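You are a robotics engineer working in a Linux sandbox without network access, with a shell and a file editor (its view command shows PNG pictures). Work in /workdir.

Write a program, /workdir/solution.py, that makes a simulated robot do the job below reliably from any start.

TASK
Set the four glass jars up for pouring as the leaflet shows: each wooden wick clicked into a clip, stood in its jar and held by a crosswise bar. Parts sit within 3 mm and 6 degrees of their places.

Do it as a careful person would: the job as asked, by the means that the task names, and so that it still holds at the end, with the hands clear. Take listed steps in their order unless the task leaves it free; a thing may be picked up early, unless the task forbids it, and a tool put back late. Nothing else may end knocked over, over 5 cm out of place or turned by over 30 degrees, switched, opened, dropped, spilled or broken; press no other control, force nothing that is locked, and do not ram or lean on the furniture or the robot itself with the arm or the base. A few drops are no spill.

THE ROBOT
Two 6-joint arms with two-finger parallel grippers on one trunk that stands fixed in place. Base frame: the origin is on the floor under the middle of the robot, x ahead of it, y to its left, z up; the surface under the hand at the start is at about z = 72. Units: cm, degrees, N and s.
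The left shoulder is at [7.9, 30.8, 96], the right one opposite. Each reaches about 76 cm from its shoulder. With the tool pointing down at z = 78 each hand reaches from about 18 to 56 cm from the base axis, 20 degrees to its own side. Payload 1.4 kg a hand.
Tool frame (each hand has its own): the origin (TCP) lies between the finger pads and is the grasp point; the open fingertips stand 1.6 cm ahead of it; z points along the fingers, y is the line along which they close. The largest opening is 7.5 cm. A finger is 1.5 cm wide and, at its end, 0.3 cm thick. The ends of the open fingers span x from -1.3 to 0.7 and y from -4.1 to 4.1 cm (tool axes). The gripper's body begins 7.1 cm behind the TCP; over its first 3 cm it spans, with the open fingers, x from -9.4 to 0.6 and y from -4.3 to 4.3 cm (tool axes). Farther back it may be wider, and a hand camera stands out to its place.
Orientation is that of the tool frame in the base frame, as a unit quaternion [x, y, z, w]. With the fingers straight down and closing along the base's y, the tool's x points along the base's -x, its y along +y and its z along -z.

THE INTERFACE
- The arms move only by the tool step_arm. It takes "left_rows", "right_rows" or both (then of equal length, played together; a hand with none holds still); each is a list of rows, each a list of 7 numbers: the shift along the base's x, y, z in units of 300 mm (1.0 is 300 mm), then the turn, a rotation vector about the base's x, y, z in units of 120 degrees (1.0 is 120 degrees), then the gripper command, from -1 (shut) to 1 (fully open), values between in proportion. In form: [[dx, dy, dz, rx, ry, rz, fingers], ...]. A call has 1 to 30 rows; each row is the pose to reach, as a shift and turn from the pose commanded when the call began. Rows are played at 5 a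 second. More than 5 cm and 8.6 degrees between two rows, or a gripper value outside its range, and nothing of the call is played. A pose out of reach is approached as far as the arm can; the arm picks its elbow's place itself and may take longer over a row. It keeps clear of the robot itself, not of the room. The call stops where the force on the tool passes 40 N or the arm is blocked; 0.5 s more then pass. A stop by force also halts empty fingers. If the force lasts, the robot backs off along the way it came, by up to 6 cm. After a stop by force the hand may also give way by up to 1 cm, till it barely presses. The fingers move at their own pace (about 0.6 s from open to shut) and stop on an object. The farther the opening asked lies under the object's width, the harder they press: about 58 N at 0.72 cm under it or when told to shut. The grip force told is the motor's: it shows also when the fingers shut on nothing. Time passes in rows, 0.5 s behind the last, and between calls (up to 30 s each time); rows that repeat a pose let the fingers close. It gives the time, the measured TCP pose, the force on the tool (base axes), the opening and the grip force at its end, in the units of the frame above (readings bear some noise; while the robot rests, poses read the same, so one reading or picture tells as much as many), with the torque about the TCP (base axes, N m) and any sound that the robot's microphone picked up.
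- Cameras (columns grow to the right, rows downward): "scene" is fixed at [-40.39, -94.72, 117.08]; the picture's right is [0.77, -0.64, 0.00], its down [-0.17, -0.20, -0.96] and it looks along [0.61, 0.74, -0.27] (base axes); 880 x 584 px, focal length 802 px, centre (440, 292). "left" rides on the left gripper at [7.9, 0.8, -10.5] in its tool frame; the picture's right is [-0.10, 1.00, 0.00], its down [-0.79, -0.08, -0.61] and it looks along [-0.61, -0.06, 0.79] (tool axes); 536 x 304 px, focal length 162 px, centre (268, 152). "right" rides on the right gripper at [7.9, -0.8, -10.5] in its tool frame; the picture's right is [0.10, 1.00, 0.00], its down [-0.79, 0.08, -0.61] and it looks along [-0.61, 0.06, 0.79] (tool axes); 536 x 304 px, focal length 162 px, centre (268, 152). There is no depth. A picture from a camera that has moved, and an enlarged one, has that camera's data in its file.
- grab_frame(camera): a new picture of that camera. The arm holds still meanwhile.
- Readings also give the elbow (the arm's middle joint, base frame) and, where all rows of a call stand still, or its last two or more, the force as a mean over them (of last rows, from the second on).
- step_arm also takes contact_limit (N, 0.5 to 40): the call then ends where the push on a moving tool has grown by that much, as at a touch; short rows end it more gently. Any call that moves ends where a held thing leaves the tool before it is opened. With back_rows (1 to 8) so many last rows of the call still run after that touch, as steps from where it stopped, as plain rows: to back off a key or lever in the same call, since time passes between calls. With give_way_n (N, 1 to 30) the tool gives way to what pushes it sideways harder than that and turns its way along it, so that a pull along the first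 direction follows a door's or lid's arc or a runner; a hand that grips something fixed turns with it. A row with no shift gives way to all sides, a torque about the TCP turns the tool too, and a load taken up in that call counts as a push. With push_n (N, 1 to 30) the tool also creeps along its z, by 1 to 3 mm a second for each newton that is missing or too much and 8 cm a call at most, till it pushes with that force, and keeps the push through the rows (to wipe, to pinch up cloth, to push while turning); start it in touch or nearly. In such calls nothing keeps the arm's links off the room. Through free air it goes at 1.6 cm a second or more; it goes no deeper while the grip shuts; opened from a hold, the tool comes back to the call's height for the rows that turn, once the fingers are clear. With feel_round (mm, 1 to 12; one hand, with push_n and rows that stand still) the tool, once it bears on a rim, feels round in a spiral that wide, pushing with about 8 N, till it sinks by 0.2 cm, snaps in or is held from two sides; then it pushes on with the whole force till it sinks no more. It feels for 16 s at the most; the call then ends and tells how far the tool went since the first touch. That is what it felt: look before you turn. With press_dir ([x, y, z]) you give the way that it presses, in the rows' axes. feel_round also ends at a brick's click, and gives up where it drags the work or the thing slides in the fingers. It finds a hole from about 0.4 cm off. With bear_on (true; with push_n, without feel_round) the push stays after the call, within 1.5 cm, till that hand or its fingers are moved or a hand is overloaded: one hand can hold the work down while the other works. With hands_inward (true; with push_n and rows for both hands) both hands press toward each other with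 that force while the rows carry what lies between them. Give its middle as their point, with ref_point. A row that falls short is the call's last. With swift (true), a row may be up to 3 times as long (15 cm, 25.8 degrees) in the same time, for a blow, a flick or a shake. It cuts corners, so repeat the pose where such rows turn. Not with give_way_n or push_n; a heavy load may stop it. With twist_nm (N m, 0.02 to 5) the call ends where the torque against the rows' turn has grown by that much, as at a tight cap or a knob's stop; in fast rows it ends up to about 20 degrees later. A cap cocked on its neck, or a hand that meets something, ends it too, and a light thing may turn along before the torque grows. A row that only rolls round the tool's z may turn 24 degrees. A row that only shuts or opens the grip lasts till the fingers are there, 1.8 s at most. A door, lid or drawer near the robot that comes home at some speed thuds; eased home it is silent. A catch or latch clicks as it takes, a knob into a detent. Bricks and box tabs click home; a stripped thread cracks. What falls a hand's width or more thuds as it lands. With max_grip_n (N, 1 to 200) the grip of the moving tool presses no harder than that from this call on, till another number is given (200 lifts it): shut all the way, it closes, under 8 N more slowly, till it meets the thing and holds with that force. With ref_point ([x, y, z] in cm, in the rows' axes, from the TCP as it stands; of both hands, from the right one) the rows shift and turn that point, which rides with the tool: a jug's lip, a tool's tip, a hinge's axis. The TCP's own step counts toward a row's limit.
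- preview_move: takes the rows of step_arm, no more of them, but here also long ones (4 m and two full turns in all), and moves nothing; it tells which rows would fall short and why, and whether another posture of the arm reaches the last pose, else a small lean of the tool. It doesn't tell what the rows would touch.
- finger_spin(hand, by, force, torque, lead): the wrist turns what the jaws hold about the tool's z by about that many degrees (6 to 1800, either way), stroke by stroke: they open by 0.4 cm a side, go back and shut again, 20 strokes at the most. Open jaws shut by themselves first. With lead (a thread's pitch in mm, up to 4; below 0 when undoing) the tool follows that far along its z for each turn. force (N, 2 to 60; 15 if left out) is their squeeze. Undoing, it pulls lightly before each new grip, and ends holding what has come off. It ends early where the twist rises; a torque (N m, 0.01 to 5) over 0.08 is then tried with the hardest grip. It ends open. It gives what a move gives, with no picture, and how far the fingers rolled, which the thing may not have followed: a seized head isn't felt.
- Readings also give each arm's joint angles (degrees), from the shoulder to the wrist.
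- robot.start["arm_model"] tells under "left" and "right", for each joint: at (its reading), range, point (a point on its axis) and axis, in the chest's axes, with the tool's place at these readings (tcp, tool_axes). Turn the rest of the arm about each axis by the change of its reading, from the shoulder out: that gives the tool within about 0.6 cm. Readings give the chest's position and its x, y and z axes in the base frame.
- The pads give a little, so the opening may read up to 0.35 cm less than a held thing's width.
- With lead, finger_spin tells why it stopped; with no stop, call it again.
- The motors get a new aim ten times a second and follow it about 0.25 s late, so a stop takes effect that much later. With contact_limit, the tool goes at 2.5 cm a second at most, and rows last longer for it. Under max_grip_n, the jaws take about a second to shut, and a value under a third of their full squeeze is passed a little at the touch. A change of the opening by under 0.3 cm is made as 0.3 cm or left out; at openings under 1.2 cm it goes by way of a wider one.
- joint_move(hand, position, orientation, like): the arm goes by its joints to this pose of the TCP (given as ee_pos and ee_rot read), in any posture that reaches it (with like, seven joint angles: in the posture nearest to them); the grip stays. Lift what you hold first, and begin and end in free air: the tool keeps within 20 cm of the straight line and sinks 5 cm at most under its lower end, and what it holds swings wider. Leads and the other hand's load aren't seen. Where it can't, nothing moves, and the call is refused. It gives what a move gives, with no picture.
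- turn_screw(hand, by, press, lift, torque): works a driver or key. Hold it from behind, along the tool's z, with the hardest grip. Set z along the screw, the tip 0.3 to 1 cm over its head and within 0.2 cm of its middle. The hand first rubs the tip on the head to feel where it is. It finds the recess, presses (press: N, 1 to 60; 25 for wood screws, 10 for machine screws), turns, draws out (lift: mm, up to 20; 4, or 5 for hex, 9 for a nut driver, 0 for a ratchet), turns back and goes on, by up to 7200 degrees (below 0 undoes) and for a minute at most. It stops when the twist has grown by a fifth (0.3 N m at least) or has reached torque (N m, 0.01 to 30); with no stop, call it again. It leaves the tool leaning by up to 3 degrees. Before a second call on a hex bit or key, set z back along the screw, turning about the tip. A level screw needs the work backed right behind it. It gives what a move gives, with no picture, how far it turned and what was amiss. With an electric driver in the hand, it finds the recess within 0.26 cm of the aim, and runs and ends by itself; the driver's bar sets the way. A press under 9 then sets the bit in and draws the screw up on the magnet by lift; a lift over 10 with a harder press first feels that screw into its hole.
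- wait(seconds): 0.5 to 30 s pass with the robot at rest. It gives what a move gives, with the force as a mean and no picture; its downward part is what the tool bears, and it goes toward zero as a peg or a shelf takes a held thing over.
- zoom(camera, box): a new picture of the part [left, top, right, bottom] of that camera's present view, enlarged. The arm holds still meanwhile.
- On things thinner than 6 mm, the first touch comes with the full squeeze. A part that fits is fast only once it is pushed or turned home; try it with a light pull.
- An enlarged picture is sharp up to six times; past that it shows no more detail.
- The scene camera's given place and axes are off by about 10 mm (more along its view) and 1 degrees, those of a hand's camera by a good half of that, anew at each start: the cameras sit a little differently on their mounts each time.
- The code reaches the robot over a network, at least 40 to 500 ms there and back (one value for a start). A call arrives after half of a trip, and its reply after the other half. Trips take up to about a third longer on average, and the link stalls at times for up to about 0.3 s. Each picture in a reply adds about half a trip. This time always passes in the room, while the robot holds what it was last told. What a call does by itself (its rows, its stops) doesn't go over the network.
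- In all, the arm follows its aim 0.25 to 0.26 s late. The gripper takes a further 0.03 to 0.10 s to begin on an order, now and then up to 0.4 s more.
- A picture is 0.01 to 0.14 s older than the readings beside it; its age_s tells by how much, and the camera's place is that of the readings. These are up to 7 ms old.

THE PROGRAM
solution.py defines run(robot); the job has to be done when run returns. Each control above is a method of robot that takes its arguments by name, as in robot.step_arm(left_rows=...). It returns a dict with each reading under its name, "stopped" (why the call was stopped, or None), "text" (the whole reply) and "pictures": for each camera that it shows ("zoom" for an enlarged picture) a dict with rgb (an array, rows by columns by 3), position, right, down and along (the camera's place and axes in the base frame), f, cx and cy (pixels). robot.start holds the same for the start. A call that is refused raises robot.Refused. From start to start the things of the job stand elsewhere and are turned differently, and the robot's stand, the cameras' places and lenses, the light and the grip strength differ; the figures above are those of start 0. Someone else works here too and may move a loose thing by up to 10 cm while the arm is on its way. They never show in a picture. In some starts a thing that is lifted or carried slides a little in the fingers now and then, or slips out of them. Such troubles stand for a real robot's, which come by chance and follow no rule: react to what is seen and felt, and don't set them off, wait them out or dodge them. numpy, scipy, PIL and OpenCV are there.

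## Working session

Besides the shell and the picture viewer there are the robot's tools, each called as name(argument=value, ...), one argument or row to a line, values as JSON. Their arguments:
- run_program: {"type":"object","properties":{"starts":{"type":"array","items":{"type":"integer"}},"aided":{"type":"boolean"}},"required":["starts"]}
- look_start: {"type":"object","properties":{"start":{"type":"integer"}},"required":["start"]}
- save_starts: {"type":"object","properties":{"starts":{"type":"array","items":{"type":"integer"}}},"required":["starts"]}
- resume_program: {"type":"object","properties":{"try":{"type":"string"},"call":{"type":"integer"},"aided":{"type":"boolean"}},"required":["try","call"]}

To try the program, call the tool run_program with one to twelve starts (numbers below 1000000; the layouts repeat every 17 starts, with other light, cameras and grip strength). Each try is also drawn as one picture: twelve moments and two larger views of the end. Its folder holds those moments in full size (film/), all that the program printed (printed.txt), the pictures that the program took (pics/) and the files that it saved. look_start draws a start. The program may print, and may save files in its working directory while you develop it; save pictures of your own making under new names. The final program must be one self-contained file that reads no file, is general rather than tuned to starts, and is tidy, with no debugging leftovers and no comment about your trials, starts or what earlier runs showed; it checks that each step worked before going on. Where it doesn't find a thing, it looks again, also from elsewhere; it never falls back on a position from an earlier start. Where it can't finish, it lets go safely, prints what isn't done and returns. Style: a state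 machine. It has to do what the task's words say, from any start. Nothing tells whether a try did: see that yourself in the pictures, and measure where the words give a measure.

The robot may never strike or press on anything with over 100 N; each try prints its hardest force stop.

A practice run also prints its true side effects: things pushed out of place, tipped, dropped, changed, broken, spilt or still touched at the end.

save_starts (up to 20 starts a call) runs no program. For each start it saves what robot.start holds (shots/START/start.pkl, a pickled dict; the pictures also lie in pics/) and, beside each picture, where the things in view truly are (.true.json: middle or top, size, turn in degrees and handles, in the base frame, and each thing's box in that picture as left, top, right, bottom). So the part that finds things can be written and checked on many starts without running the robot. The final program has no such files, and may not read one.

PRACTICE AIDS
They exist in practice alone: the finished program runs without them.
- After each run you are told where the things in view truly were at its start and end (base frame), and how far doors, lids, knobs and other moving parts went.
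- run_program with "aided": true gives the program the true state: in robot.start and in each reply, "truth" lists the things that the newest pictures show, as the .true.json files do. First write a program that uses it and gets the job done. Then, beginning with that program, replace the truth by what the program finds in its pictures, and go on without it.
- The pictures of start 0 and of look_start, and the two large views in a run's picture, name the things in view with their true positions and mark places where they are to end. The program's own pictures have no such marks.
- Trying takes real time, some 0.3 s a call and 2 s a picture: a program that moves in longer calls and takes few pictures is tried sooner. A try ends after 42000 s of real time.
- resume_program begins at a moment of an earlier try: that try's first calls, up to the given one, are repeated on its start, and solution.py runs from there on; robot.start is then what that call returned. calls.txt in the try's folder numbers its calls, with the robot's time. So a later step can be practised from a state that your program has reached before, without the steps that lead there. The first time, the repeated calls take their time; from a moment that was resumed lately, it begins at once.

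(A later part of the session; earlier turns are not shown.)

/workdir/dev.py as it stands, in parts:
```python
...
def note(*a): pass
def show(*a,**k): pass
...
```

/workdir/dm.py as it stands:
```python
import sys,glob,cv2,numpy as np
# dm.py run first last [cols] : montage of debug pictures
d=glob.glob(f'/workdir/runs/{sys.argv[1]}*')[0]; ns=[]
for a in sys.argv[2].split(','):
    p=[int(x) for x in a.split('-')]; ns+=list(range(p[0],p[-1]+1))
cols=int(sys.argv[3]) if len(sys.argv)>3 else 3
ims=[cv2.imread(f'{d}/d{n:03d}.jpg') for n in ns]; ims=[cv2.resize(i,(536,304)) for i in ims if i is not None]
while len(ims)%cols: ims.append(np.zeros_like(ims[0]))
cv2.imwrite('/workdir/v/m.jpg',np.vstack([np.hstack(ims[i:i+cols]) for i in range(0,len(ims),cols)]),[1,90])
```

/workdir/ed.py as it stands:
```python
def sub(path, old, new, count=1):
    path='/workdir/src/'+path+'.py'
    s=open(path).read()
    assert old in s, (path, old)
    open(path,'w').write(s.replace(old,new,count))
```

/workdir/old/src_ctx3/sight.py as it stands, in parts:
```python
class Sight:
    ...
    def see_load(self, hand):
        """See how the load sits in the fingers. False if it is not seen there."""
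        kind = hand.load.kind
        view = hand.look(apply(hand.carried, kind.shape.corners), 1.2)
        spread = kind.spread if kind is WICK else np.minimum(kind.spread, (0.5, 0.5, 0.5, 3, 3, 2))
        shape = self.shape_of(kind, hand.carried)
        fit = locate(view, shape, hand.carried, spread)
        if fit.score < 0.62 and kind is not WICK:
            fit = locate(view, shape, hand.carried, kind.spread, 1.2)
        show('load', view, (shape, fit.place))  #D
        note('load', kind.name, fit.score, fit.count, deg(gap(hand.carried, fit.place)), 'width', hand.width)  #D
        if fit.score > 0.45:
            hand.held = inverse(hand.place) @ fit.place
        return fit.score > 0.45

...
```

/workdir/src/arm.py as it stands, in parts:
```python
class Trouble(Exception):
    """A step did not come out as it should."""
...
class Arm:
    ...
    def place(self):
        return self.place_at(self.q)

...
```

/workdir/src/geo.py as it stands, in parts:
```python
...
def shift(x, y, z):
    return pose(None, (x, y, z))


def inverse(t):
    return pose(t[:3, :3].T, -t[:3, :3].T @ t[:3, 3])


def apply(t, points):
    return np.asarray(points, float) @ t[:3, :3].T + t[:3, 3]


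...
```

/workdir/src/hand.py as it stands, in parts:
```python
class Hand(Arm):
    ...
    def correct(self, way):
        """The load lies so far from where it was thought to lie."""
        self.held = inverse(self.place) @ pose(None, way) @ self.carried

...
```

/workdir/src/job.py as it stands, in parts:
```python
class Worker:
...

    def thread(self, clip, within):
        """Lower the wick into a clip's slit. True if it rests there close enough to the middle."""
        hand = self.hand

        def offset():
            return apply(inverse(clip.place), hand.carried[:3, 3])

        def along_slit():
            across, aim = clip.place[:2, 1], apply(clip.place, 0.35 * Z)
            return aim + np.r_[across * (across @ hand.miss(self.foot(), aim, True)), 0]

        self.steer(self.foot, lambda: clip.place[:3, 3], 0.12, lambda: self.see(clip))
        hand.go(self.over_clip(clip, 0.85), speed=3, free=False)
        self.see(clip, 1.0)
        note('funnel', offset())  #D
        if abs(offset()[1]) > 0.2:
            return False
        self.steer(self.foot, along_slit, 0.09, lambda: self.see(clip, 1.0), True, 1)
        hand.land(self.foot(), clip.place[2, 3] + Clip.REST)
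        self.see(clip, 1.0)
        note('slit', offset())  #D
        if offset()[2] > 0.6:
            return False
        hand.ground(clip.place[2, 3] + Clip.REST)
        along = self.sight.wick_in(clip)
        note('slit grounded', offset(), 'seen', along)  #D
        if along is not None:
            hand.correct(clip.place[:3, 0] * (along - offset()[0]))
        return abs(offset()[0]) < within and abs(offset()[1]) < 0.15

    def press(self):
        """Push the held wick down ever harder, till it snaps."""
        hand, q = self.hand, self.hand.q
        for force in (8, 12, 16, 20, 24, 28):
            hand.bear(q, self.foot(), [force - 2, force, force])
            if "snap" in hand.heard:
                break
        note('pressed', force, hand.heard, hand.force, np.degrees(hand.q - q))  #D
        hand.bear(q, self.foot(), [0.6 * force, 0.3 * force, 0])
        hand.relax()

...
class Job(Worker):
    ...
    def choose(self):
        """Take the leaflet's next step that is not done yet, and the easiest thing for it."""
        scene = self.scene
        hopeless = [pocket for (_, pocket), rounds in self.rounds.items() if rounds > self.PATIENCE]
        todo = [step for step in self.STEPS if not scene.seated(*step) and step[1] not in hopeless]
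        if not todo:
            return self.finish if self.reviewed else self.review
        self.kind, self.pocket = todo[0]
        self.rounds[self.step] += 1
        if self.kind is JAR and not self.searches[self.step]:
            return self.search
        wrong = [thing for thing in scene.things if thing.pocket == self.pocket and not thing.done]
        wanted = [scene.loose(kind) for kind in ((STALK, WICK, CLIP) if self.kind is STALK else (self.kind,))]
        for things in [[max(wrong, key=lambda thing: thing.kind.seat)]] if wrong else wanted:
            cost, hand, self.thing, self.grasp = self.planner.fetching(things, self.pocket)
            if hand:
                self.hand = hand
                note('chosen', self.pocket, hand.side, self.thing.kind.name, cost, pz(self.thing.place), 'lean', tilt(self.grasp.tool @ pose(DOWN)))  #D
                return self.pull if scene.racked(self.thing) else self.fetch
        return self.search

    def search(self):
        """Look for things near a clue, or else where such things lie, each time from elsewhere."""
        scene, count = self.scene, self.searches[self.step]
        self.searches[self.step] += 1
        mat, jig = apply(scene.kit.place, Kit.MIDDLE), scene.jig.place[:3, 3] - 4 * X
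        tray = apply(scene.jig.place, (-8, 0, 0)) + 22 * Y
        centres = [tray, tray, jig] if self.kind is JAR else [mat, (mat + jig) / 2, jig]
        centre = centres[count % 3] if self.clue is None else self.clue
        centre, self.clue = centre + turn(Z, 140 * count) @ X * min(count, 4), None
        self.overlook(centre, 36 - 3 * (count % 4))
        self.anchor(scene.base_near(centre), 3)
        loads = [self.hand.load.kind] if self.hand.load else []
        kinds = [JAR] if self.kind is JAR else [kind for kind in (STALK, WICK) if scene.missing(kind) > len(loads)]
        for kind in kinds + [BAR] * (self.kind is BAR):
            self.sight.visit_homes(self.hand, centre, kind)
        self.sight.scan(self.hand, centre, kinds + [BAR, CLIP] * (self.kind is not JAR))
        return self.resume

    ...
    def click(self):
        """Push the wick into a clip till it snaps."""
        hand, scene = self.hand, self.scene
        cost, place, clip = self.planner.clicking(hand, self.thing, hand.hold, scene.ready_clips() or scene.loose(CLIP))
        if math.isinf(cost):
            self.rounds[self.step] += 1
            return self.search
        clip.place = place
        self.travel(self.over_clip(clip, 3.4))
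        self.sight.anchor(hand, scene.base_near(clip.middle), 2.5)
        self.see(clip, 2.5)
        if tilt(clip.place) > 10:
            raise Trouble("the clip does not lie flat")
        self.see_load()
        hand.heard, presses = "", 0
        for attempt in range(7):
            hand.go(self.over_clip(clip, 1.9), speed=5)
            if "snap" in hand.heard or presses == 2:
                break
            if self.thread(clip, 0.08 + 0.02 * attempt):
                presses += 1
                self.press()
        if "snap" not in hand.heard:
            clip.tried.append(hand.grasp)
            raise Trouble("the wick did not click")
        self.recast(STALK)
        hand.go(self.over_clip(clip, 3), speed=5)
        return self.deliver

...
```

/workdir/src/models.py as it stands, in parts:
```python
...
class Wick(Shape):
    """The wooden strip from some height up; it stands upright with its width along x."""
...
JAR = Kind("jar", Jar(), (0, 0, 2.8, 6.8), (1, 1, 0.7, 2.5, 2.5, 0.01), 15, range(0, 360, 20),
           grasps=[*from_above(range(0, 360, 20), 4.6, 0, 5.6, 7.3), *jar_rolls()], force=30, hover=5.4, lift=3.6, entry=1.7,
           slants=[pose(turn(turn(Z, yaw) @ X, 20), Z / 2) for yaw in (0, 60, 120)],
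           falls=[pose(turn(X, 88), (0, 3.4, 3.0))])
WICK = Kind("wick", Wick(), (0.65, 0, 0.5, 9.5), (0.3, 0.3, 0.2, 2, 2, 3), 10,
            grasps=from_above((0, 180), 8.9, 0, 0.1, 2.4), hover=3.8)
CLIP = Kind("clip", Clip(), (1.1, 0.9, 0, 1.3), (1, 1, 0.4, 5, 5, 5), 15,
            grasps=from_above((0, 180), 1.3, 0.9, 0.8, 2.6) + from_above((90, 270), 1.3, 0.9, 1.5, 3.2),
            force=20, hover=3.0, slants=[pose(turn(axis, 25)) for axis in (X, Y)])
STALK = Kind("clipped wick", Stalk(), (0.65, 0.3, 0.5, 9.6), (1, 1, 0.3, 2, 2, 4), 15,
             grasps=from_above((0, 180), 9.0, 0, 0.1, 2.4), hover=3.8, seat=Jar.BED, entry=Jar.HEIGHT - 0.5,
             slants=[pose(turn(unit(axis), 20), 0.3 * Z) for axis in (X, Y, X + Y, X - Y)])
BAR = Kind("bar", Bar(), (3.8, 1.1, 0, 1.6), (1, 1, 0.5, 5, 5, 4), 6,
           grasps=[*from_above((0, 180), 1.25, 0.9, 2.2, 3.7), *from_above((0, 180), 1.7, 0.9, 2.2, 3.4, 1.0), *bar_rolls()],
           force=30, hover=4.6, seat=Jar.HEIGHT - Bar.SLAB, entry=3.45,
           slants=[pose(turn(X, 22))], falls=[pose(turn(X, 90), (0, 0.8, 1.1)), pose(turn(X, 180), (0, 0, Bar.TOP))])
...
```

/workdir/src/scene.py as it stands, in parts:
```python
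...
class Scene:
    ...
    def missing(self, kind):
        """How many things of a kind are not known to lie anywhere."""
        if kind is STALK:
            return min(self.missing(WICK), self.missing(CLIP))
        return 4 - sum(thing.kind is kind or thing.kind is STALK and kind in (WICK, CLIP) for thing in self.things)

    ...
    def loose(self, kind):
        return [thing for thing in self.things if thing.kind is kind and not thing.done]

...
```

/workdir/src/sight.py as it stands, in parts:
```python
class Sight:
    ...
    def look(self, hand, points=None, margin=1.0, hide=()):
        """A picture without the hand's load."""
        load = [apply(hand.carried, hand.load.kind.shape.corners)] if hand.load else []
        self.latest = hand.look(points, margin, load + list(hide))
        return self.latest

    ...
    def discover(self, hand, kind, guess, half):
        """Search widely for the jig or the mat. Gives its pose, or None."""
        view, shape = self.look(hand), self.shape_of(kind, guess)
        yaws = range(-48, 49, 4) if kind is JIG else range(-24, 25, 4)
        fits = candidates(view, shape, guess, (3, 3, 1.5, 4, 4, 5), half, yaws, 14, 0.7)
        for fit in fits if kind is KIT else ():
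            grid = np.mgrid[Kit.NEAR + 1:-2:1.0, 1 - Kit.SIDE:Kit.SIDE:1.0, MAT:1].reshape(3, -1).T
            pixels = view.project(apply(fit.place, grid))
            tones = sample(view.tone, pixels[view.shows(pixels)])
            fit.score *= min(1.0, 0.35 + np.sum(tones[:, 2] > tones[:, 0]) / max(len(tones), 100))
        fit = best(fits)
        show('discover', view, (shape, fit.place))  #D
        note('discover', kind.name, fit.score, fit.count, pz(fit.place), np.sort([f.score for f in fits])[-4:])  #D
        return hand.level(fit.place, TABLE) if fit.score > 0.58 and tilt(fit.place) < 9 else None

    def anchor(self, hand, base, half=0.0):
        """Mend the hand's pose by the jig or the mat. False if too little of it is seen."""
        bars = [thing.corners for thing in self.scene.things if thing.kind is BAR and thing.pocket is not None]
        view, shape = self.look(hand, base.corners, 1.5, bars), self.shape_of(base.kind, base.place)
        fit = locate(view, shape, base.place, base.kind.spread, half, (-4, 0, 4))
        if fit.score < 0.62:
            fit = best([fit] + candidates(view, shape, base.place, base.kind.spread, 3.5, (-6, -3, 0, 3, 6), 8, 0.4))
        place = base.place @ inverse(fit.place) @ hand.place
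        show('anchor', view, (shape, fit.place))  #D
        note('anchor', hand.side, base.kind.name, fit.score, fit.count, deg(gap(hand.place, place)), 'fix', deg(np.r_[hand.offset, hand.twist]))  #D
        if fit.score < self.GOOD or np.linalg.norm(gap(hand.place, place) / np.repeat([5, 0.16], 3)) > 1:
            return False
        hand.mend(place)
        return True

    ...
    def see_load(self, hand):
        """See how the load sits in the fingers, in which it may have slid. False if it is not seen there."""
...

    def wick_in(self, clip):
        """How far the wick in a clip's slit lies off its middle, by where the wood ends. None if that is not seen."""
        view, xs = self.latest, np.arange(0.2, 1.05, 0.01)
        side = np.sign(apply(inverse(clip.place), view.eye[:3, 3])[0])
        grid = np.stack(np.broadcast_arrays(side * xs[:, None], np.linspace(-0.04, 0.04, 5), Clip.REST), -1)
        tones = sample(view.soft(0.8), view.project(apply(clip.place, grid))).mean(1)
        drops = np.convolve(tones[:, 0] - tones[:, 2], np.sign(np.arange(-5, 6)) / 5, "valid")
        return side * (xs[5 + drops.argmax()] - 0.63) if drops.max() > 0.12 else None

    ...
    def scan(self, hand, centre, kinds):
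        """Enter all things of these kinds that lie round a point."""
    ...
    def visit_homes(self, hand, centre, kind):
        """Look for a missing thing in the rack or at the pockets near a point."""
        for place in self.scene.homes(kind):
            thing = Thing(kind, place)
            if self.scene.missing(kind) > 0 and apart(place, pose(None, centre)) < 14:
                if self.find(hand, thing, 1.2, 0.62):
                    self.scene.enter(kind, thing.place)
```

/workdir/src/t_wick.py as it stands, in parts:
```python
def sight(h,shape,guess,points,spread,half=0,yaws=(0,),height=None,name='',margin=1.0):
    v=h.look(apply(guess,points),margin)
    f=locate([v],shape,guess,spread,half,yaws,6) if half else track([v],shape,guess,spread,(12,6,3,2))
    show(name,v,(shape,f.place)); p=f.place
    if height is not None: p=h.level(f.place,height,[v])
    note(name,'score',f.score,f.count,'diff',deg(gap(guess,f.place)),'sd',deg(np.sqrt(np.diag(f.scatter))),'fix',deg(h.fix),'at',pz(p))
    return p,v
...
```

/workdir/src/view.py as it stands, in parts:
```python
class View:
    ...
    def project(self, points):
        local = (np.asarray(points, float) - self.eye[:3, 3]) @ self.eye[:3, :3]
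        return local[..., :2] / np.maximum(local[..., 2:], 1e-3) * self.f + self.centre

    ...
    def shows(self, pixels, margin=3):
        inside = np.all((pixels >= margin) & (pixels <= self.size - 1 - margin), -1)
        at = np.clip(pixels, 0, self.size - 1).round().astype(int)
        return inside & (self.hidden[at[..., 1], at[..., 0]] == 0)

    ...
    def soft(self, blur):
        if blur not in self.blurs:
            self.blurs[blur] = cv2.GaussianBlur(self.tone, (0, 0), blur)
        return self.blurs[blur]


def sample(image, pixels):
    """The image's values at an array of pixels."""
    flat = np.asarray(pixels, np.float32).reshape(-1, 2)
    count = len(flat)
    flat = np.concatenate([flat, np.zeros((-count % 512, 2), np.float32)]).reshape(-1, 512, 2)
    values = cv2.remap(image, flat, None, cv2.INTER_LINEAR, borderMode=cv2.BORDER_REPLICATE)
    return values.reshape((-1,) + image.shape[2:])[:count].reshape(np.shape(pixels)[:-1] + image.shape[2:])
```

View /workdir/v/m.jpg

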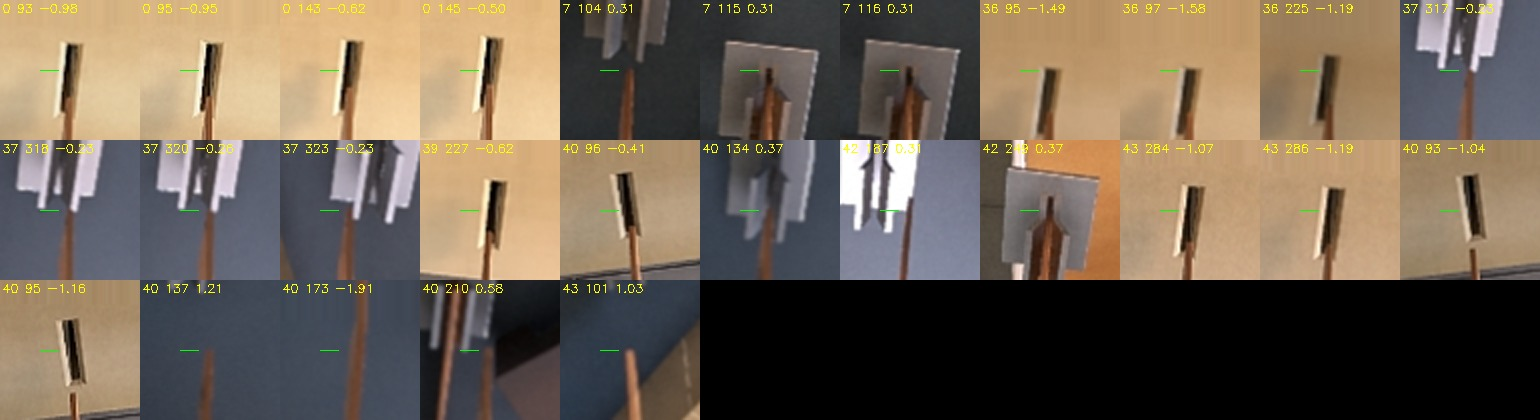

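```bash
cd /workdir && python - <<'E'
from ed import sub
sub('sight','''        if fit.score < 0.62:
            slides = [shift(x, 0, z)''','''        if fit.score < 0.62 and kind is not WICK:
            slides = [shift(x, 0, z)''')
sub('sight','''    def wick_in(self, clip):''','''    def see_tip(self, hand):
        """See by where the wood ends whether the held wick has slid. Against other wood that does not show."""
        zs, view = np.arange(4.0, -2.6, -0.03), hand.look(apply(hand.carried, [4 * Z, -2.6 * Z]), 1.0)
        edge = Wick.HALF * np.sign(apply(inverse(hand.carried), view.eye[:3, 3])[0])
        grid = np.stack(np.broadcast_arrays(edge, np.array([-0.3, 0.3, -0.07, 0, 0.07]), zs[:, None]), -1)
        pixels = view.project(apply(hand.carried, grid))
        behind, middle = (part.max(1) for part in np.split(view.warmth(pixels), [2], 1))
        wood = np.median(middle[:60])
        votes = np.sign(middle - (behind + wood) / 2 + 0.08) * (view.shows(pixels).all(1) & (behind < wood - 0.25))
        end = 1 + np.cumsum(votes).argmax()
        show('tip', view, (WICK.shape, hand.carried)); note('tip', zs[end - 1], votes[:end][-15:].sum(), votes[end:][:15].sum())  #D
        if votes[:end][-15:].sum() > 12 and votes[end:][:15].sum() < -12 and abs(zs[end]) > 0.45:
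            hand.correct(zs[end] * Z)

    def wick_in(self, clip):''')
sub('sight','''        tones = sample(view.soft(0.8), view.project(apply(clip.place, grid))).mean(1)
        drops = np.convolve(tones[:, 0] - tones[:, 2], np.sign(np.arange(-5, 6)) / 5, "valid")''','''        warmth = view.warmth(view.project(apply(clip.place, grid))).mean(1)
        drops = np.convolve(warmth, np.sign(np.arange(-5, 6)) / 5, "valid")''')
sub('sight','''            tones = sample(view.tone, pixels[view.shows(pixels)])
            fit.score *= min(1.0, 0.35 + np.sum(tones[:, 2] > tones[:, 0]) / max(len(tones), 100))''','''            blue = view.warmth(pixels[view.shows(pixels)]) < 0
            fit.score *= min(1.0, 0.35 + blue.sum() / max(len(blue), 100))''')
sub('view','''        return self.blurs[blur]
''','''        return self.blurs[blur]

    def warmth(self, pixels):
        """How much redder than blue the picture is at these pixels."""
        return sample(self.soft(0.8), pixels) @ (1, 0, -1)
''')
sub('job','''        if along is not None:
            hand.correct(clip.place[:3, 0] * (along - offset()[0]))
        return abs(offset()[0]) < within and abs(offset()[1]) < 0.15
''','''        if along is not None:
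            hand.correct(clip.place[:3, 0] * (along - offset()[0]))
        within = 0.02 * attempt - 0.05 if along is None else 0.01 * attempt + 0.075
        return abs(offset()[0]) < within and abs(offset()[1]) < 0.15
''')
sub('job','def thread(self, clip, within):','def thread(self, clip, attempt):')
sub('job','self.thread(clip, 0.08 + 0.02 * attempt)','self.thread(clip, attempt)')
sub('job','''        """Push the held wick down ever harder, till it snaps."""''','''        """Push the held wick down ever harder, till it snaps or the wrist gives way."""''')
sub('job','''            if "snap" in hand.heard:
                break
        note('pressed\'''','''            if "snap" in hand.heard or np.abs(hand.q - q)[3:].max() > math.radians(2):
                break
        note('pressed\'''')
sub('job','''            raise Trouble("the clip does not lie flat")
        self.see_load()''','''            raise Trouble("the clip does not lie flat")
        self.sight.see_tip(hand)
        self.see_load()''')
sub('job','''        wanted = [scene.loose(kind) for kind in ((STALK, WICK, CLIP) if self.kind is STALK else (self.kind,))]
''','''        wanted = [scene.loose(self.kind)]
        if self.kind is STALK and scene.loose(WICK):
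            wanted += [scene.loose(WICK), scene.loose(CLIP)]
''')
sub('job','''        kinds = [JAR] if self.kind is JAR else [kind for kind in (STALK, WICK) if scene.missing(kind) > len(loads)]
        for kind in kinds + [BAR] * (self.kind is BAR):
            self.sight.visit_homes(self.hand, centre, kind)
        self.sight.scan(self.hand, centre, kinds + [BAR, CLIP] * (self.kind is not JAR))''','''        kinds = [JAR] if self.kind is JAR else [STALK] * (scene.missing(STALK) > len(loads)) + [BAR, CLIP]
        for kind in (JAR,) if self.kind is JAR else (STALK, WICK, BAR):
            self.sight.visit_homes(self.hand, centre, kind)
        self.sight.scan(self.hand, centre, kinds)''')
E
grep -n "" runs/028_start37/dbg.txt | sed -n '845,1000p' | grep -v -E "flatten|miss|trim|survey" | cut -c1-190
```

```text
846:[276 c561] find bar 0.68 165 [ 0.1  -0.01 -0.14 -0.08 -0.78 -0.32] at [ 29.2  -16.53  72.8   -0.21   0.26  -1.48]
847:[276 c561] steer 0.22 [-0.22  0.03]
851:[277 c564] find bar 0.69 165 [ 0.01  0.01 -0.    0.07  0.02  0.01] at [ 29.21 -16.52  72.8   -0.14   0.29  -1.47]
852:[277 c564] steer 0.11 [-0.07  0.08]
853:[277 c564] grasp error [-0.07  0.08  0.12  0.33  0.25  0.2 ]
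855:[277 c566] == deliver 920.1
856:[278 c567] load bar 0.63 102 [-0.04 -0.02  0.04 -0.29  0.62 -0.12] in hand [-0.05 -0.02  0.08  0.29  0.35  0.16] width 2.12
857:[278 c567] seating inf
858:[278 c567] relaying 0.59
859:[278 c567] == set_down 920.1
860:[278 c567] travel right [24.28 -1.62 76.73 -5.63  0.42 88.78] height 79.73 q [ 61.  42.  99.  44.  91. -28.]
862:[279 c569] anchor right mat 0.36 46 [ 0.83  0.03 -0.19 -0.89  0.06 -0.54] fix [-0.37 -0.16  0.01  0.56  1.69  0.27]
863:[280 c570] load bar 0.76 100 [-0.04  0.01 -0.01 -0.36  0.82  0.36] in hand [-0.07  0.02  0.1  -0.48  0.73 -0.29] width 2.12
865:[281 c572] anchor right mat 0.24 34 [ 0.88 -0.08 -0.15 -0.11 -0.12 -0.71] fix [-0.37 -0.16  0.01  0.56  1.69  0.27]
866:[281 c572] steer 0.17 [-0.17 -0.04]
867:[282 c574] anchor right mat 0.22 30 [ 0.97 -0.05 -0.05  0.   -0.11 -0.9 ] fix [-0.37 -0.16  0.01  0.56  1.69  0.27]
868:[283 c575] load bar 0.68 102 [-0.    0.01 -0.02  0.26  0.06 -0.13] in hand [-0.08  0.02  0.11 -0.56  0.48 -0.16] width 2.12
869:[283 c575] landed [-0.15  0.14  0.21 -0.14  0.49  0.25] [-2.7 -6.2  6.7]
870:[283 c575] grounded [-0.17  0.26]
873:[284 c579] find bar 0.75 163 [ 0.   -0.17  0.23 -0.23  0.5   0.08] at [24.17 -1.53 72.33 -0.25  0.92 88.94]
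874:[284 c579] == choose 941.7
875:[284 c579] chosen 0 left bar 1.44 [24.17 -1.53 72.33 -0.25  0.92 88.94] lean 12.0
876:[284 c579] == fetch 941.7
877:[284 c579] travel right [ 27. -42.  98.   0.   0. -30.] height 79.07 q [-30.   3. 101.  75.  88.  -0.]
879:[284 c580] travel left [ 24.29  -1.32  79.06 -12.15   1.12 -90.87] height 79.06 q [ 61.  29. 112.  26.  83. -30.]
881:[285 c582] anchor left mat 0.54 191 [-0.   -4.07 -0.17  1.1  -0.07 -0.03] fix [ 0.27  0.57 -0.29  2.57 -0.31  0.46]
883:[286 c583] find bar 0.31 127 [ 0.72 -2.61 -0.33  0.23 -0.92  0.25] at [24.9  -4.14 72.   -0.02  0.   89.19]
884:[286 c583] TROUBLE a bar is not where it was
885:[286 c583] == recover 954.6
887:[286 c586] == resume 963.1
888:[286 c586] == search 963.1
889:[286 c586] travel left [27. 42. 98.  0.  0. 30.] height 86.96 q [-36.   3.  99.  74.  89.  -6.]
891:[286 c587] travel right [23.45 -0.05 96.81  0.    0.    0.  ] height 96.81 q [53. 22. 81. 76. 88. 53.]
893:[287 c589] anchor right mat 0.65 237 [ 0.18  0.1  -0.44 -0.4  -0.85  0.19] fix [-0.37 -0.16  0.01  0.56  1.69  0.27]
895:[288 c590] find bar 0.42 165 [ 0.13  0.83 -0.    0.07 -0.04  5.56] at [36.6   0.91 79.13  0.07 -0.04  2.94]
903:[293 c595] scan bar 0.8 [24.93 -1.78 72.   -0.   -0.06 88.91]
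904:[293 c595] scan bar 0.75 [ 28.93 -22.02  72.8   -0.09  -0.03  -1.21]
905:[293 c595] scan bar 0.72 [ 29.18 -11.25  72.8    0.02  -0.08  -1.22]
907:[294 c595] scan clip 0.59 [35.72 -0.09 74.53  0.56  0.69 -2.45]
908:[294 c595] scan clip 0.58 [36.72  8.21 73.55  0.03 -0.02 -2.8 ]
909:[295 c595] == resume 973.6
910:[295 c595] == choose 973.6
911:[295 c595] chosen 0 left bar 2.47 [ 29.18 -11.25  72.8    0.02  -0.08  -1.22] lean 3.0
912:[295 c595] == fetch 973.6
913:[295 c595] travel right [ 27. -42.  98.   0.   0. -30.] height 96.18 q [-31.   3. 101.  76.  87.  -1.]
915:[295 c596] travel left [ 29.13 -11.25  79.55  -0.04  -3.08  -1.23] height 81.05 q [55. 47. 80. 48. 92. 53.]
917:[296 c598] anchor left mat 0.5 166 [-0.01 -0.15 -0.35 -1.2  -0.75 -0.58] fix [ 0.26 -3.5  -0.46  3.52  0.27  0.31]
919:[297 c599] find bar 0.43 156 [-1.42 -2.48 -0.29  1.17 -4.38  1.74] at [ 27.76 -13.73  72.51   1.26  -4.44   0.47]
920:[297 c599] TROUBLE a bar is not where it was
921:[297 c599] == recover 992.8
923:[297 c602] == resume 1001.0
924:[297 c602] == search 1001.0
925:[297 c602] travel left [27. 42. 98.  0.  0. 30.] height 86.59 q [-36.   3.  99.  74.  89.  -6.]
927:[297 c603] travel right [28.41 -9.13 93.9   0.    0.    0.  ] height 93.9 q [37. 15. 96. 69. 87. 36.]
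929:[298 c605] anchor right mat 0.66 243 [-0.17 -0.14  0.1   0.55  0.02  0.02] fix [-0.19 -0.05 -0.42  0.37  2.61  0.08]
931:[299 c606] find bar 0.26 151 [-0.05 -0.9   0.    0.03 -0.14  1.68] at [36.42 -0.82 79.13  0.03 -0.14 -0.94]
938:[304 c611] scan bar 0.83 [ 29.21 -11.25  72.8   -0.     0.01  -1.19]
939:[304 c611] scan bar 0.75 [24.97 -1.8  72.   -0.05  0.04 88.93]
940:[304 c611] scan bar 0.73 [ 26.   -28.99  72.31  -2.22  -5.31 163.47]
941:[304 c611] scan bar 0.72 [ 28.98 -22.02  72.8   -0.04   0.03  -1.34]
943:[305 c611] scan clip 0.57 [36.33 -0.1  73.55  0.04 -0.   -2.5 ]
944:[306 c611] == resume 1009.4
945:[306 c611] == choose 1009.4
946:[306 c611] chosen 0 left bar 2.74 [24.97 -1.8  72.   -0.05  0.04 88.93] lean 3.0
947:[306 c611] == fetch 1009.4
948:[306 c611] travel right [ 27. -42.  98.   0.   0. -30.] height 94.21 q [-30.   3. 100.  76.  88.  -0.]
950:[306 c612] travel left [ 24.98  -1.75  78.75  -3.05   0.09 -91.07] height 78.75 q [ 59.  30. 112.  33.  88. -32.]
952:[307 c614] anchor left mat 0.45 176 [ 0.22  4.29 -0.05 -0.52 -0.51 -0.38] fix [ 0.26 -3.5  -0.46  3.52  0.27  0.31]
954:[308 c615] find bar 0.35 165 [-0.1  -2.14  0.    0.06 -0.03  0.04] at [24.87 -3.94 72.    0.01  0.01 88.97]
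955:[308 c615] TROUBLE a bar is not where it was
956:[308 c615] == recover 1027.1
958:[308 c618] == resume 1035.3
959:[308 c618] == search 1035.3
960:[308 c618] travel left [27. 42. 98.  0.  0. 30.] height 87.07 q [-36.   3.  99.  74.  89.  -6.]
962:[308 c619] travel right [26.04 -2.3  90.99  0.    0.    0.  ] height 90.99 q [47. 24. 91. 65. 88. 47.]
964:[309 c621] anchor right mat 0.65 254 [ 0.1  -0.12 -0.03 -0.09 -0.25  0.  ] fix [-0.36 -0.2  -0.32  0.06  2.15  0.07]
966:[310 c622] find bar 0.32 165 [-1.29  0.78  0.24  3.81  0.97  7.03] at [35.17  0.86 79.37  3.74  1.2   4.44]
973:[315 c627] scan bar 0.8 [24.94 -1.82 72.   -0.02 -0.06 88.92]
974:[315 c627] scan bar 0.74 [ 28.94 -22.01  72.8   -0.1   -0.02  -1.35]
975:[315 c627] scan bar 0.73 [ 29.19 -11.27  72.8    0.    -0.1   -1.2 ]
976:[317 c627] == resume 1045.5
977:[317 c627] == choose 1045.5
978:[317 c627] chosen 0 left bar 4.17 [24.94 -1.82 72.   -0.02 -0.06 88.92] lean 20.0
979:[317 c627] == fetch 1045.5
980:[317 c627] travel right [ 27. -42.  98.   0.   0. -30.] height 91.03 q [-30.   3. 101.  76.  88.  -0.]
982:[317 c628] travel left [ 24.94  -1.51  78.69 -19.61   0.31 -91.1 ] height 80.19 q [ 55.  20. 129.  12.  78. -35.]
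984:[318 c630] anchor left mat 0.44 224 [ 0.08  3.31 -0.28 -0.24 -0.67 -0.27] fix [ 0.26 -3.5  -0.46  3.52  0.27  0.31]
986:[319 c631] find bar 0.34 129 [-0.05 -2.33  0.   -0.01  0.08  0.23] at [24.89 -4.15 72.   -0.03  0.01 89.15]
987:[319 c631] TROUBLE a bar is not where it was
988:[319 c631] == recover 1065.2
990:[319 c634] == resume 1073.7
991:[319 c634] == search 1073.7
992:[319 c634] travel left [27.46 -0.12 88.1   0.    0.    0.  ] height 87.08 q [ 46.  21. 101.  54.  90.  46.]
994:[320 c636] anchor left jig 0.6 282 [-0.39 -3.53  0.23 -0.11 -0.52 -0.05] fix [ 0.26 -3.5  -0.46  3.52  0.27  0.31]
996:[321 c637] find bar 0.4 61 [ 0.42 -0.57  0.22  0.7   0.13  3.34] at [37.26  7.71 79.35  0.7   0.15  0.72]
998:[322 c638] find bar 0.46 129 [-1.11  0.73  0.    0.01 -0.03 11.22] at [35.36  0.81 79.13  0.01 -0.03  8.59]
```

```bash
cd /workdir && grep -n "" runs/028_start37/dbg.txt | sed -n '1000,1130p' | grep -v -E "flatten|miss|trim|survey" | cut -c1-190; python dm.py 028_start37 279,281,285,286,294,296,307,320,336,338,340,341 3
```

```text
1007:[327 c643] scan bar 0.74 [24.69 -9.85 71.98  1.18  0.15 89.21]
1008:[327 c643] scan bar 0.73 [ 28.95 -19.29  72.8   -0.05   0.    -1.22]
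1016:[328 c643] scan clip 0.63 [37.3  16.42 73.55  0.04 -0.03 -3.17]
1017:[328 c643] scan clip 0.61 [36.84  8.22 73.55  0.03 -0.01 -3.37]
1018:[328 c643] scan clip 0.58 [36.41  0.1  73.55  0.04 -0.01 -2.97]
1019:[328 c643] scan clip 0.58 [36.41  0.1  73.55  0.04 -0.01 -3.03]
1020:[329 c643] == resume 1078.5
1021:[329 c643] == choose 1078.5
1022:[329 c643] chosen 0 left bar 2.72 [24.69 -9.85 71.98  1.18  0.15 89.21] lean 12.0
1023:[329 c643] == fetch 1078.5
1024:[329 c643] travel left [ 24.71  -9.81  79.16 -10.76   0.31 -90.76] height 85.16 q [ 61.  32. 108.  28.  84. -30.]
1026:[330 c645] anchor left mat 0.4 252 [ 0.25  0.46 -0.14  0.35  0.49 -0.16] fix [-0.13 -7.02 -0.23  3.08  0.56  0.25]
1028:[331 c646] find bar 0.76 128 [-0.11 -0.69  0.3  -0.75 -0.23 -0.09] at [ 24.58 -10.54  72.28   0.43  -0.09  89.12]
1031:[332 c648] find bar 0.74 130 [-0.04 -0.05  0.12  0.03 -0.08 -0.13] at [ 24.54 -10.59  72.4    0.46  -0.17  88.99]
1034:[333 c650] find bar 0.76 165 [-0.13 -0.09 -0.06 -0.36  0.09 -0.  ] at [ 24.41 -10.68  72.34   0.09  -0.08  88.98]
1035:[333 c650] steer 0.23 [ 0.21 -0.11]
1038:[334 c652] find bar 0.76 130 [ 0.02 -0.01 -0.    0.02 -0.29  0.09] at [ 24.42 -10.7   72.34   0.11  -0.37  89.08]
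1039:[334 c652] steer 0.06 [0.06 0.03]
1040:[334 c652] grasp error [ 0.06  0.03  0.18  0.29  0.13 -0.29]
1042:[334 c654] == deliver 1113.5
1043:[335 c655] load bar 0.74 92 [ 0.01  0.01 -0.    0.07  0.04  0.22] in hand [ 0.01  0.    0.19 -0.01 -0.22 -0.23] width 2.08
1044:[335 c655] seating 0.14
1045:[335 c655] == install 1113.5
1046:[335 c655] travel left [ 37.63  30.16  88.34  -0.54 -11.68  -2.85] height 89.46 q [-13.  11. 113.  41.  86. -16.]
1048:[336 c658] anchor left jig 0.51 323 [ 0.42 -1.28  0.19 -1.19 -0.33 -0.03] fix [-0.13 -7.02 -0.23  3.08  0.56  0.25]
1049:[336 c658] TROUBLE the jig is not seen where it was
1050:[336 c658] == recover 1122.7
1052:[337 c661] load bar 0.82 93 [ 0.05 -0.01 -0.08 -0.02 -0.48  0.06] in hand [-0.03 -0.    0.27 -0.02 -0.7  -0.28] width 2.08
1053:[337 c661] == relocate 1128.1
1054:[337 c661] travel left [35.66 15.41 94.89  0.    0.    0.  ] height 92.34 q [12. 15. 94. 68. 89. 12.]
1056:[338 c663] anchor left jig 0.54 336 [ 0.19 -0.87  0.47 -0.59 -0.15  0.11] fix [-0.13 -7.02 -0.23  3.08  0.56  0.25]
1057:[338 c663] == resume 1132.0
1058:[338 c663] == deliver 1132.0
1059:[339 c664] load bar 0.75 92 [-0.01  0.01  0.01  0.17 -0.04  0.08] in hand [-0.02  0.01  0.27 -0.19 -0.74 -0.35] width 2.08
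1060:[339 c664] seating 0.12
1061:[339 c664] == install 1132.0
1062:[339 c664] travel left [ 37.62  30.16  88.42  -0.7  -11.17  -2.98] height 88.42 q [-14.  12. 113.  41.  86. -17.]
1064:[340 c666] anchor left jig 0.52 323 [ 0.25 -0.52 -0.26 -0.62 -0.03 -0.11] fix [ 0.06 -7.89  0.24  2.81  0.02  0.38]
1066:[341 c667] find clipped wick 0.2 286 [-0.42  0.63 -0.   -0.25 -0.3   5.3 ] at [37.28 25.3  73.55  0.1  -0.02  3.19]
1067:[341 c667] RESULT clipped wick 0 [0.11 0.01 0.  ] 0.45 0.51 False
1068:[341 c667] travel left [ 37.73  32.66  88.42  -0.7  -11.17  -2.98] height 88.15 q [-19.  13. 111.  42.  86. -22.]
1070:[342 c669] anchor left jig 0.48 315 [ 0.07 -0.03  0.01 -0.07 -0.02  0.05] fix [ 0.31 -8.41 -0.02  2.93 -0.6   0.39]
1071:[342 c669] TROUBLE the jig is not seen where it was
1072:[342 c669] == recover 1141.1
1074:[343 c672] load bar 0.84 93 [ 0.02 -0.02 -0.02 -0.13 -0.06 -0.21] in hand [-0.04 -0.01  0.29 -0.02 -0.81 -0.17] width 2.08
1075:[343 c672] == relocate 1146.5
1076:[343 c672] travel left [34.35  8.01 94.89  0.    0.    0.  ] height 92.47 q [23. 15. 94. 68. 90. 22.]
1078:[344 c674] anchor left jig 0.56 328 [-0.41  0.91  0.15  0.26 -0.6  -0.03] fix [ 0.31 -8.41 -0.02  2.93 -0.6   0.39]
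1079:[344 c674] == resume 1151.3
1080:[344 c674] == deliver 1151.3
1081:[345 c675] load bar 0.78 91 [-0.03  0.01  0.04  0.1   0.15  0.07] in hand [-0.01  0.01  0.25 -0.13 -0.66 -0.24] width 2.08
1082:[345 c675] seating inf
1083:[345 c675] relaying 8.42
1084:[345 c675] == set_down 1151.3
1085:[345 c675] travel left [ 27.36   1.49  77.33 -11.26   0.39 -91.62] height 77.33 q [ 46.  22. 130.  18.  82. -46.]
1087:[346 c677] anchor left jig 0.74 125 [ 0.14  0.99 -0.45  0.99 -0.24  0.15] fix [-0.1  -7.5   0.12  2.47 -0.13  0.34]
1088:[347 c678] load bar 0.75 91 [-0.01  0.03  0.04  0.51  0.17 -0.13] in hand [ 0.01  0.    0.2   0.08 -0.15 -0.15] width 2.08
1090:[348 c680] anchor left jig 0.75 124 [ 0.03  0.   -0.01  0.13  0.05 -0.09] fix [ 0.04 -6.51 -0.33  3.01  0.75  0.36]
1091:[348 c680] steer 0.51 [-0.22  0.46]
1093:[349 c682] anchor left jig 0.74 122 [-0.07 -0.03 -0.04 -0.05  0.11 -0.08] fix [ 0.07 -6.51 -0.34  3.15  0.79  0.26]
1094:[349 c682] steer 0.16 [0.09 0.13]
1095:[350 c684] anchor left jig 0.75 120 [ 0.1   0.02  0.04 -0.08 -0.21  0.09] fix [ 0.   -6.54 -0.39  3.2   0.66  0.21]
1096:[351 c685] load bar 0.71 91 [ 0.    0.02  0.03  0.19 -0.05 -0.11] in hand [ 0.02  0.    0.17  0.05  0.04 -0.03] width 2.08
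1097:[351 c685] landed [0.09 0.15 0.01 0.49 0.11 0.24] [-1.5  0.9  3.6]
1098:[351 c685] grounded [0.09 0.14]
1101:[352 c689] find bar 0.74 128 [ 0.06  0.08 -0.04 -0.41 -0.08  0.  ] at [27.57  1.5  72.    0.03 -0.02 88.92]
1102:[352 c689] == choose 1183.1
1103:[352 c689] chosen 0 left clipped wick 0.31 [37.7  24.67 73.55  0.36  0.26 -2.11] lean 12.0
1104:[352 c689] == fetch 1183.1
1105:[352 c689] travel left [ 37.76  24.59  86.35  -0.09 -11.65  -2.19] height 88.62 q [ -2.  11. 118.  36.  88.  -5.]
1107:[353 c691] anchor left jig 0.57 339 [ 0.03 -1.57  0.29 -1.35 -0.05 -0.18] fix [ 0.1  -6.52 -0.35  2.98  0.77  0.28]
1109:[354 c692] find clipped wick 0.28 295 [-1.36  1.08 -0.    0.01 -0.25  0.28] at [36.34 25.75 73.55  0.37  0.02 -1.83]
1110:[354 c692] TROUBLE a clipped wick is not where it was
1111:[354 c692] == recover 1189.5
1113:[354 c695] == resume 1197.5
1114:[354 c695] == search 1197.5
1115:[354 c695] travel left [36.56 23.74 96.83  0.    0.    0.  ] height 87.73 q [-3. 14. 91. 72. 90. -3.]
1117:[355 c697] anchor left jig 0.56 376 [ 0.11  0.03  0.26  0.03 -0.32 -0.03] fix [ 0.13 -8.09 -0.05  2.97 -0.58  0.41]
1119:[356 c698] find clipped wick 0.25 296 [ 0.4   1.05 -0.   -0.72 -0.01  0.7 ] at [37.99 25.71 73.55 -0.72 -0.01 -1.93]
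1125:[361 c703] scan clipped wick 0.65 [37.09 16.68 74.5  -0.35 -0.3  -1.73]
1126:[361 c703] scan clipped wick 0.58 [36.65  8.69 74.42 -0.05  0.18 -1.24]
1130:[362 c703] scan wick 0.68 [37.14  7.65 73.03 -0.2   0.17  5.94]
```

View /workdir/v/m.jpg

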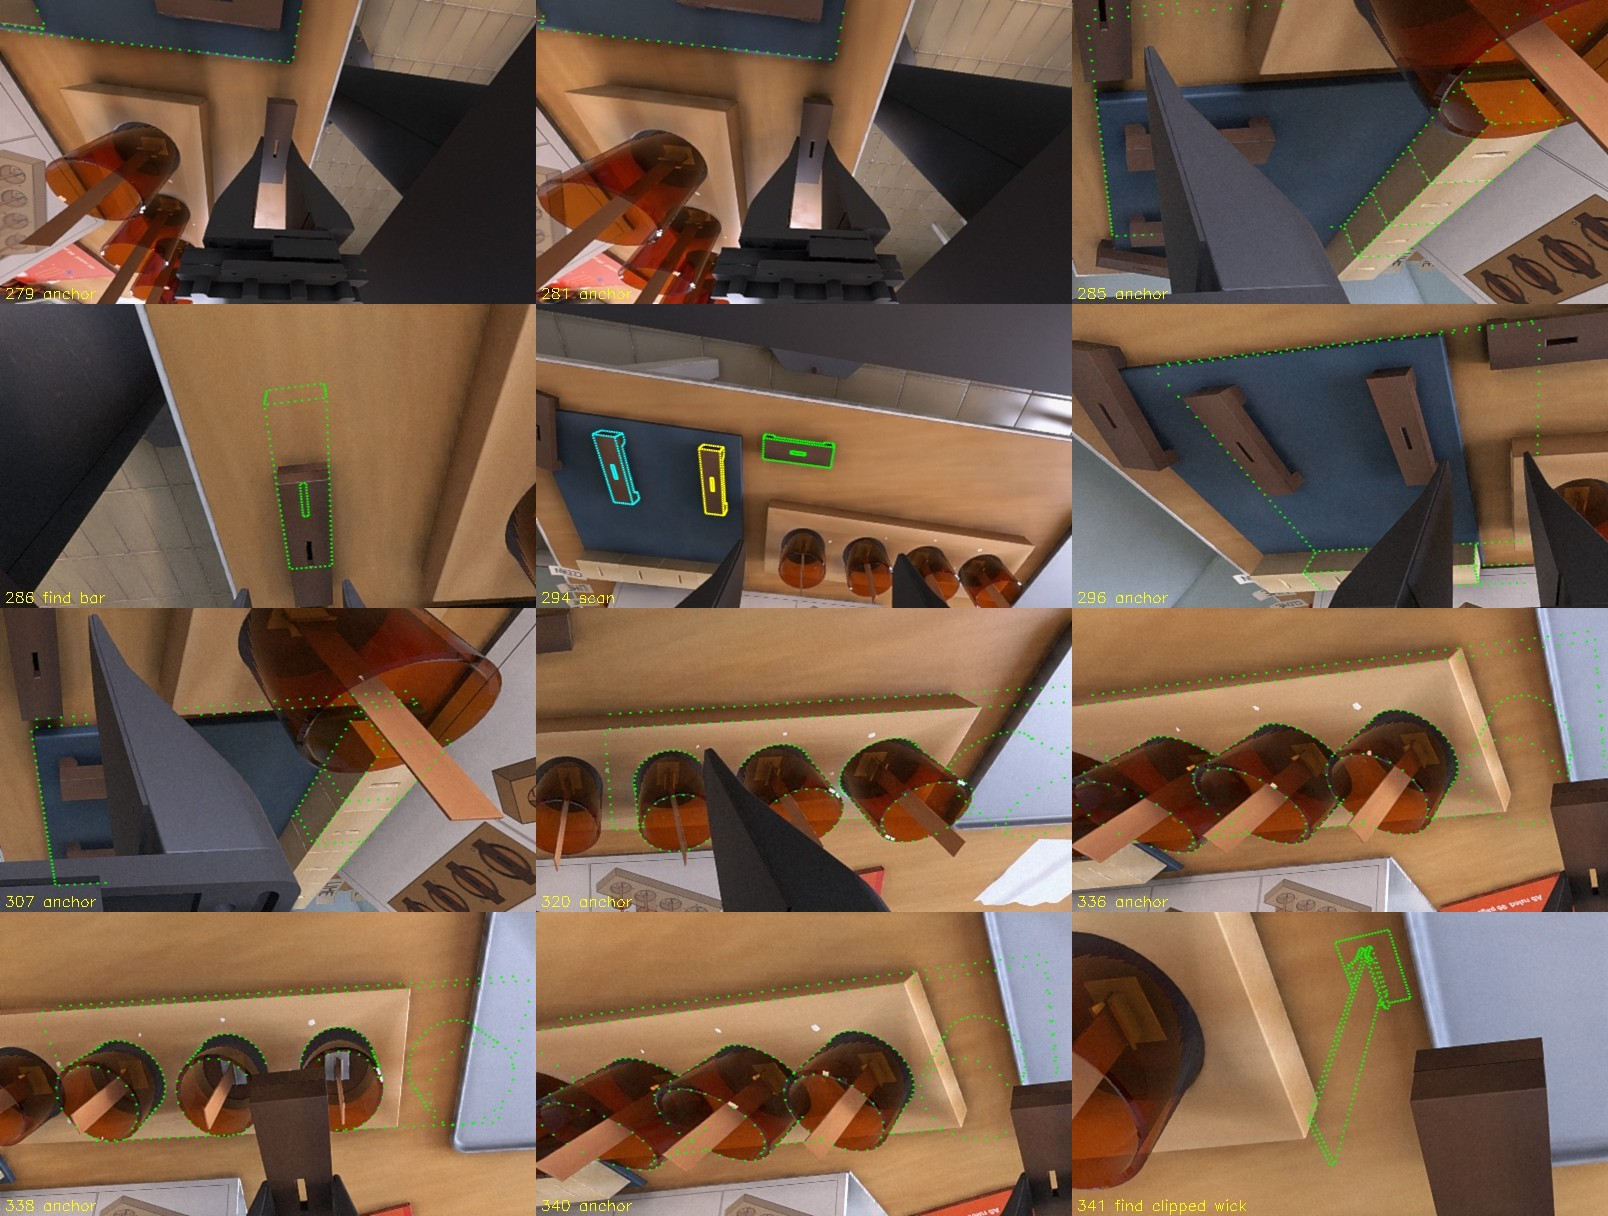

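```bash
cd /workdir && cat > an_anchor.py <<'E'
import re,glob,numpy as np,sys
np.set_printoptions(precision=2,suppress=True,linewidth=200)
for d in sorted(sum([glob.glob('runs/%s_*'%a) for a in sys.argv[1:]],[])):
    R=[]
    for l in open(d+'/dbg.txt'):
        m=re.match(r'\[(\d+) c\d+\] anchor (\w+) (\w+) ([\d.]+) (\d+) \[(.*?)\] fix \[(.*?)\]',l)
        if m: R.append((int(m[1]),m[2],m[3],float(m[4]),int(m[5]),np.array(m[6].split(),float),np.array(m[7].split(),float)))
    J=np.array([np.linalg.norm(r[5][:3]) for r in R]); O=np.array([np.linalg.norm(r[5][:3]+r[6][:3]) for r in R]); S=np.array([r[3] for r in R]); A=np.array([np.linalg.norm(r[5][3:]) for r in R]); T=np.array([np.linalg.norm(r[6][3:]) for r in R])
    ok=S>0.6
    print(d[5:],len(R),'jump',np.sort(J[ok])[-3:],'turn',np.sort(A[ok])[-2:],'offset',np.sort(O[ok])[-2:],'twist',T.max().round(1),'low',[(r[0],r[2][0],r[3],r[4],round(j,1)) for r,j in zip(R,J) if r[3]<0.56][:7])
E
python an_anchor.py 023 024 028 | sed 's/np.float64//g'
```

```text
023_start0 191 jump [0.97 1.18 1.19] turn [1.15 1.48] offset [1.76 1.83] twist 4.4 low []
023_start1 150 jump [0.64 0.7  0.98] turn [1.21 1.36] offset [2.1 2.1] twist 4.5 low [(113, 'j', 0.51, 45, (0.5))]
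023_start10 153 jump [1.19 1.23 1.29] turn [1.57 1.62] offset [2.08 2.15] twist 3.1 low []
023_start7 143 jump [1.72 1.74 2.1 ] turn [1.53 1.6 ] offset [1.7  1.75] twist 5.4 low []
024_start36 152 jump [1.74 1.87 1.94] turn [1.46 1.57] offset [2.63 2.65] twist 6.4 low []
024_start37 225 jump [1.64 1.65 1.83] turn [1.67 1.67] offset [2.37 2.43] twist 4.5 low [(137, 'm', 0.51, 296, (0.1)), (145, 'm', 0.51, 296, (0.1)), (153, 'm', 0.52, 295, (0.2)), (161, 'm', 0.51, 297, (0.1)), (169, 'm', 0.51, 295, (0.0)), (177, 'm', 0.5, 296, (0.2)), (185, 'm', 0.49, 297, (0.2))]
024_start38 120 jump [2.54 2.66 2.67] turn [1.7 2.4] offset [2.77 3.05] twist 3.7 low [(333, 'm', 0.51, 157, (2.7)), (343, 'm', 0.53, 159, (2.6))]
024_start39 157 jump [0.97 1.   1.01] turn [1.26 1.5 ] offset [1.12 1.12] twist 3.2 low [(341, 'j', 0.48, 52, (0.9))]
024_start40 311 jump [2.55 2.76 2.82] turn [1.99 2.53] offset [2.79 2.9 ] twist 4.5 low [(307, 'm', 0.51, 239, (1.1)), (313, 'm', 0.5, 238, (1.1)), (319, 'm', 0.52, 242, (0.9)), (358, 'm', 0.5, 254, (0.6)), (364, 'm', 0.52, 245, (0.7)), (370, 'm', 0.5, 247, (0.7)), (376, 'm', 0.52, 242, (0.9))]
024_start42 143 jump [3.75 3.99 4.14] turn [3.03 3.04] offset [3.66 3.79] twist 6.0 low [(306, 'm', 0.37, 213, (1.2))]
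024_start43 93 jump [2.08 2.41 2.71] turn [1.41 1.59] offset [1.9  2.24] twist 5.4 low []
024_start45 136 jump [0.78 0.8  0.82] turn [1.41 1.63] offset [1.22 1.22] twist 4.4 low []
028_start37 174 jump [1.62 1.64 1.81] turn [1.65 1.67] offset [6.67 7.72] twist 3.7 low [(279, 'm', 0.36, 46, (0.9)), (281, 'm', 0.24, 34, (0.9)), (282, 'm', 0.22, 30, (1.0)), (285, 'm', 0.54, 191, (4.1)), (296, 'm', 0.5, 166, (0.4)), (307, 'm', 0.45, 176, (4.3)), (318, 'm', 0.44, 224, (3.3))]
028_start38 144 jump [2.64 2.78 2.82] turn [2.06 4.02] offset [3.14 3.15] twist 3.9 low [(265, 'm', 0.52, 157, (2.7))]
028_start40 130 jump [2.52 2.52 2.69] turn [1.85 2.59] offset [3.05 3.09] twist 4.3 low [(1009, 'm', 0.55, 228, (0.5))]
028_start43 229 jump [2.02 2.26 2.48] turn [1.38 1.76] offset [2.34 2.68] twist 5.3 low []
```

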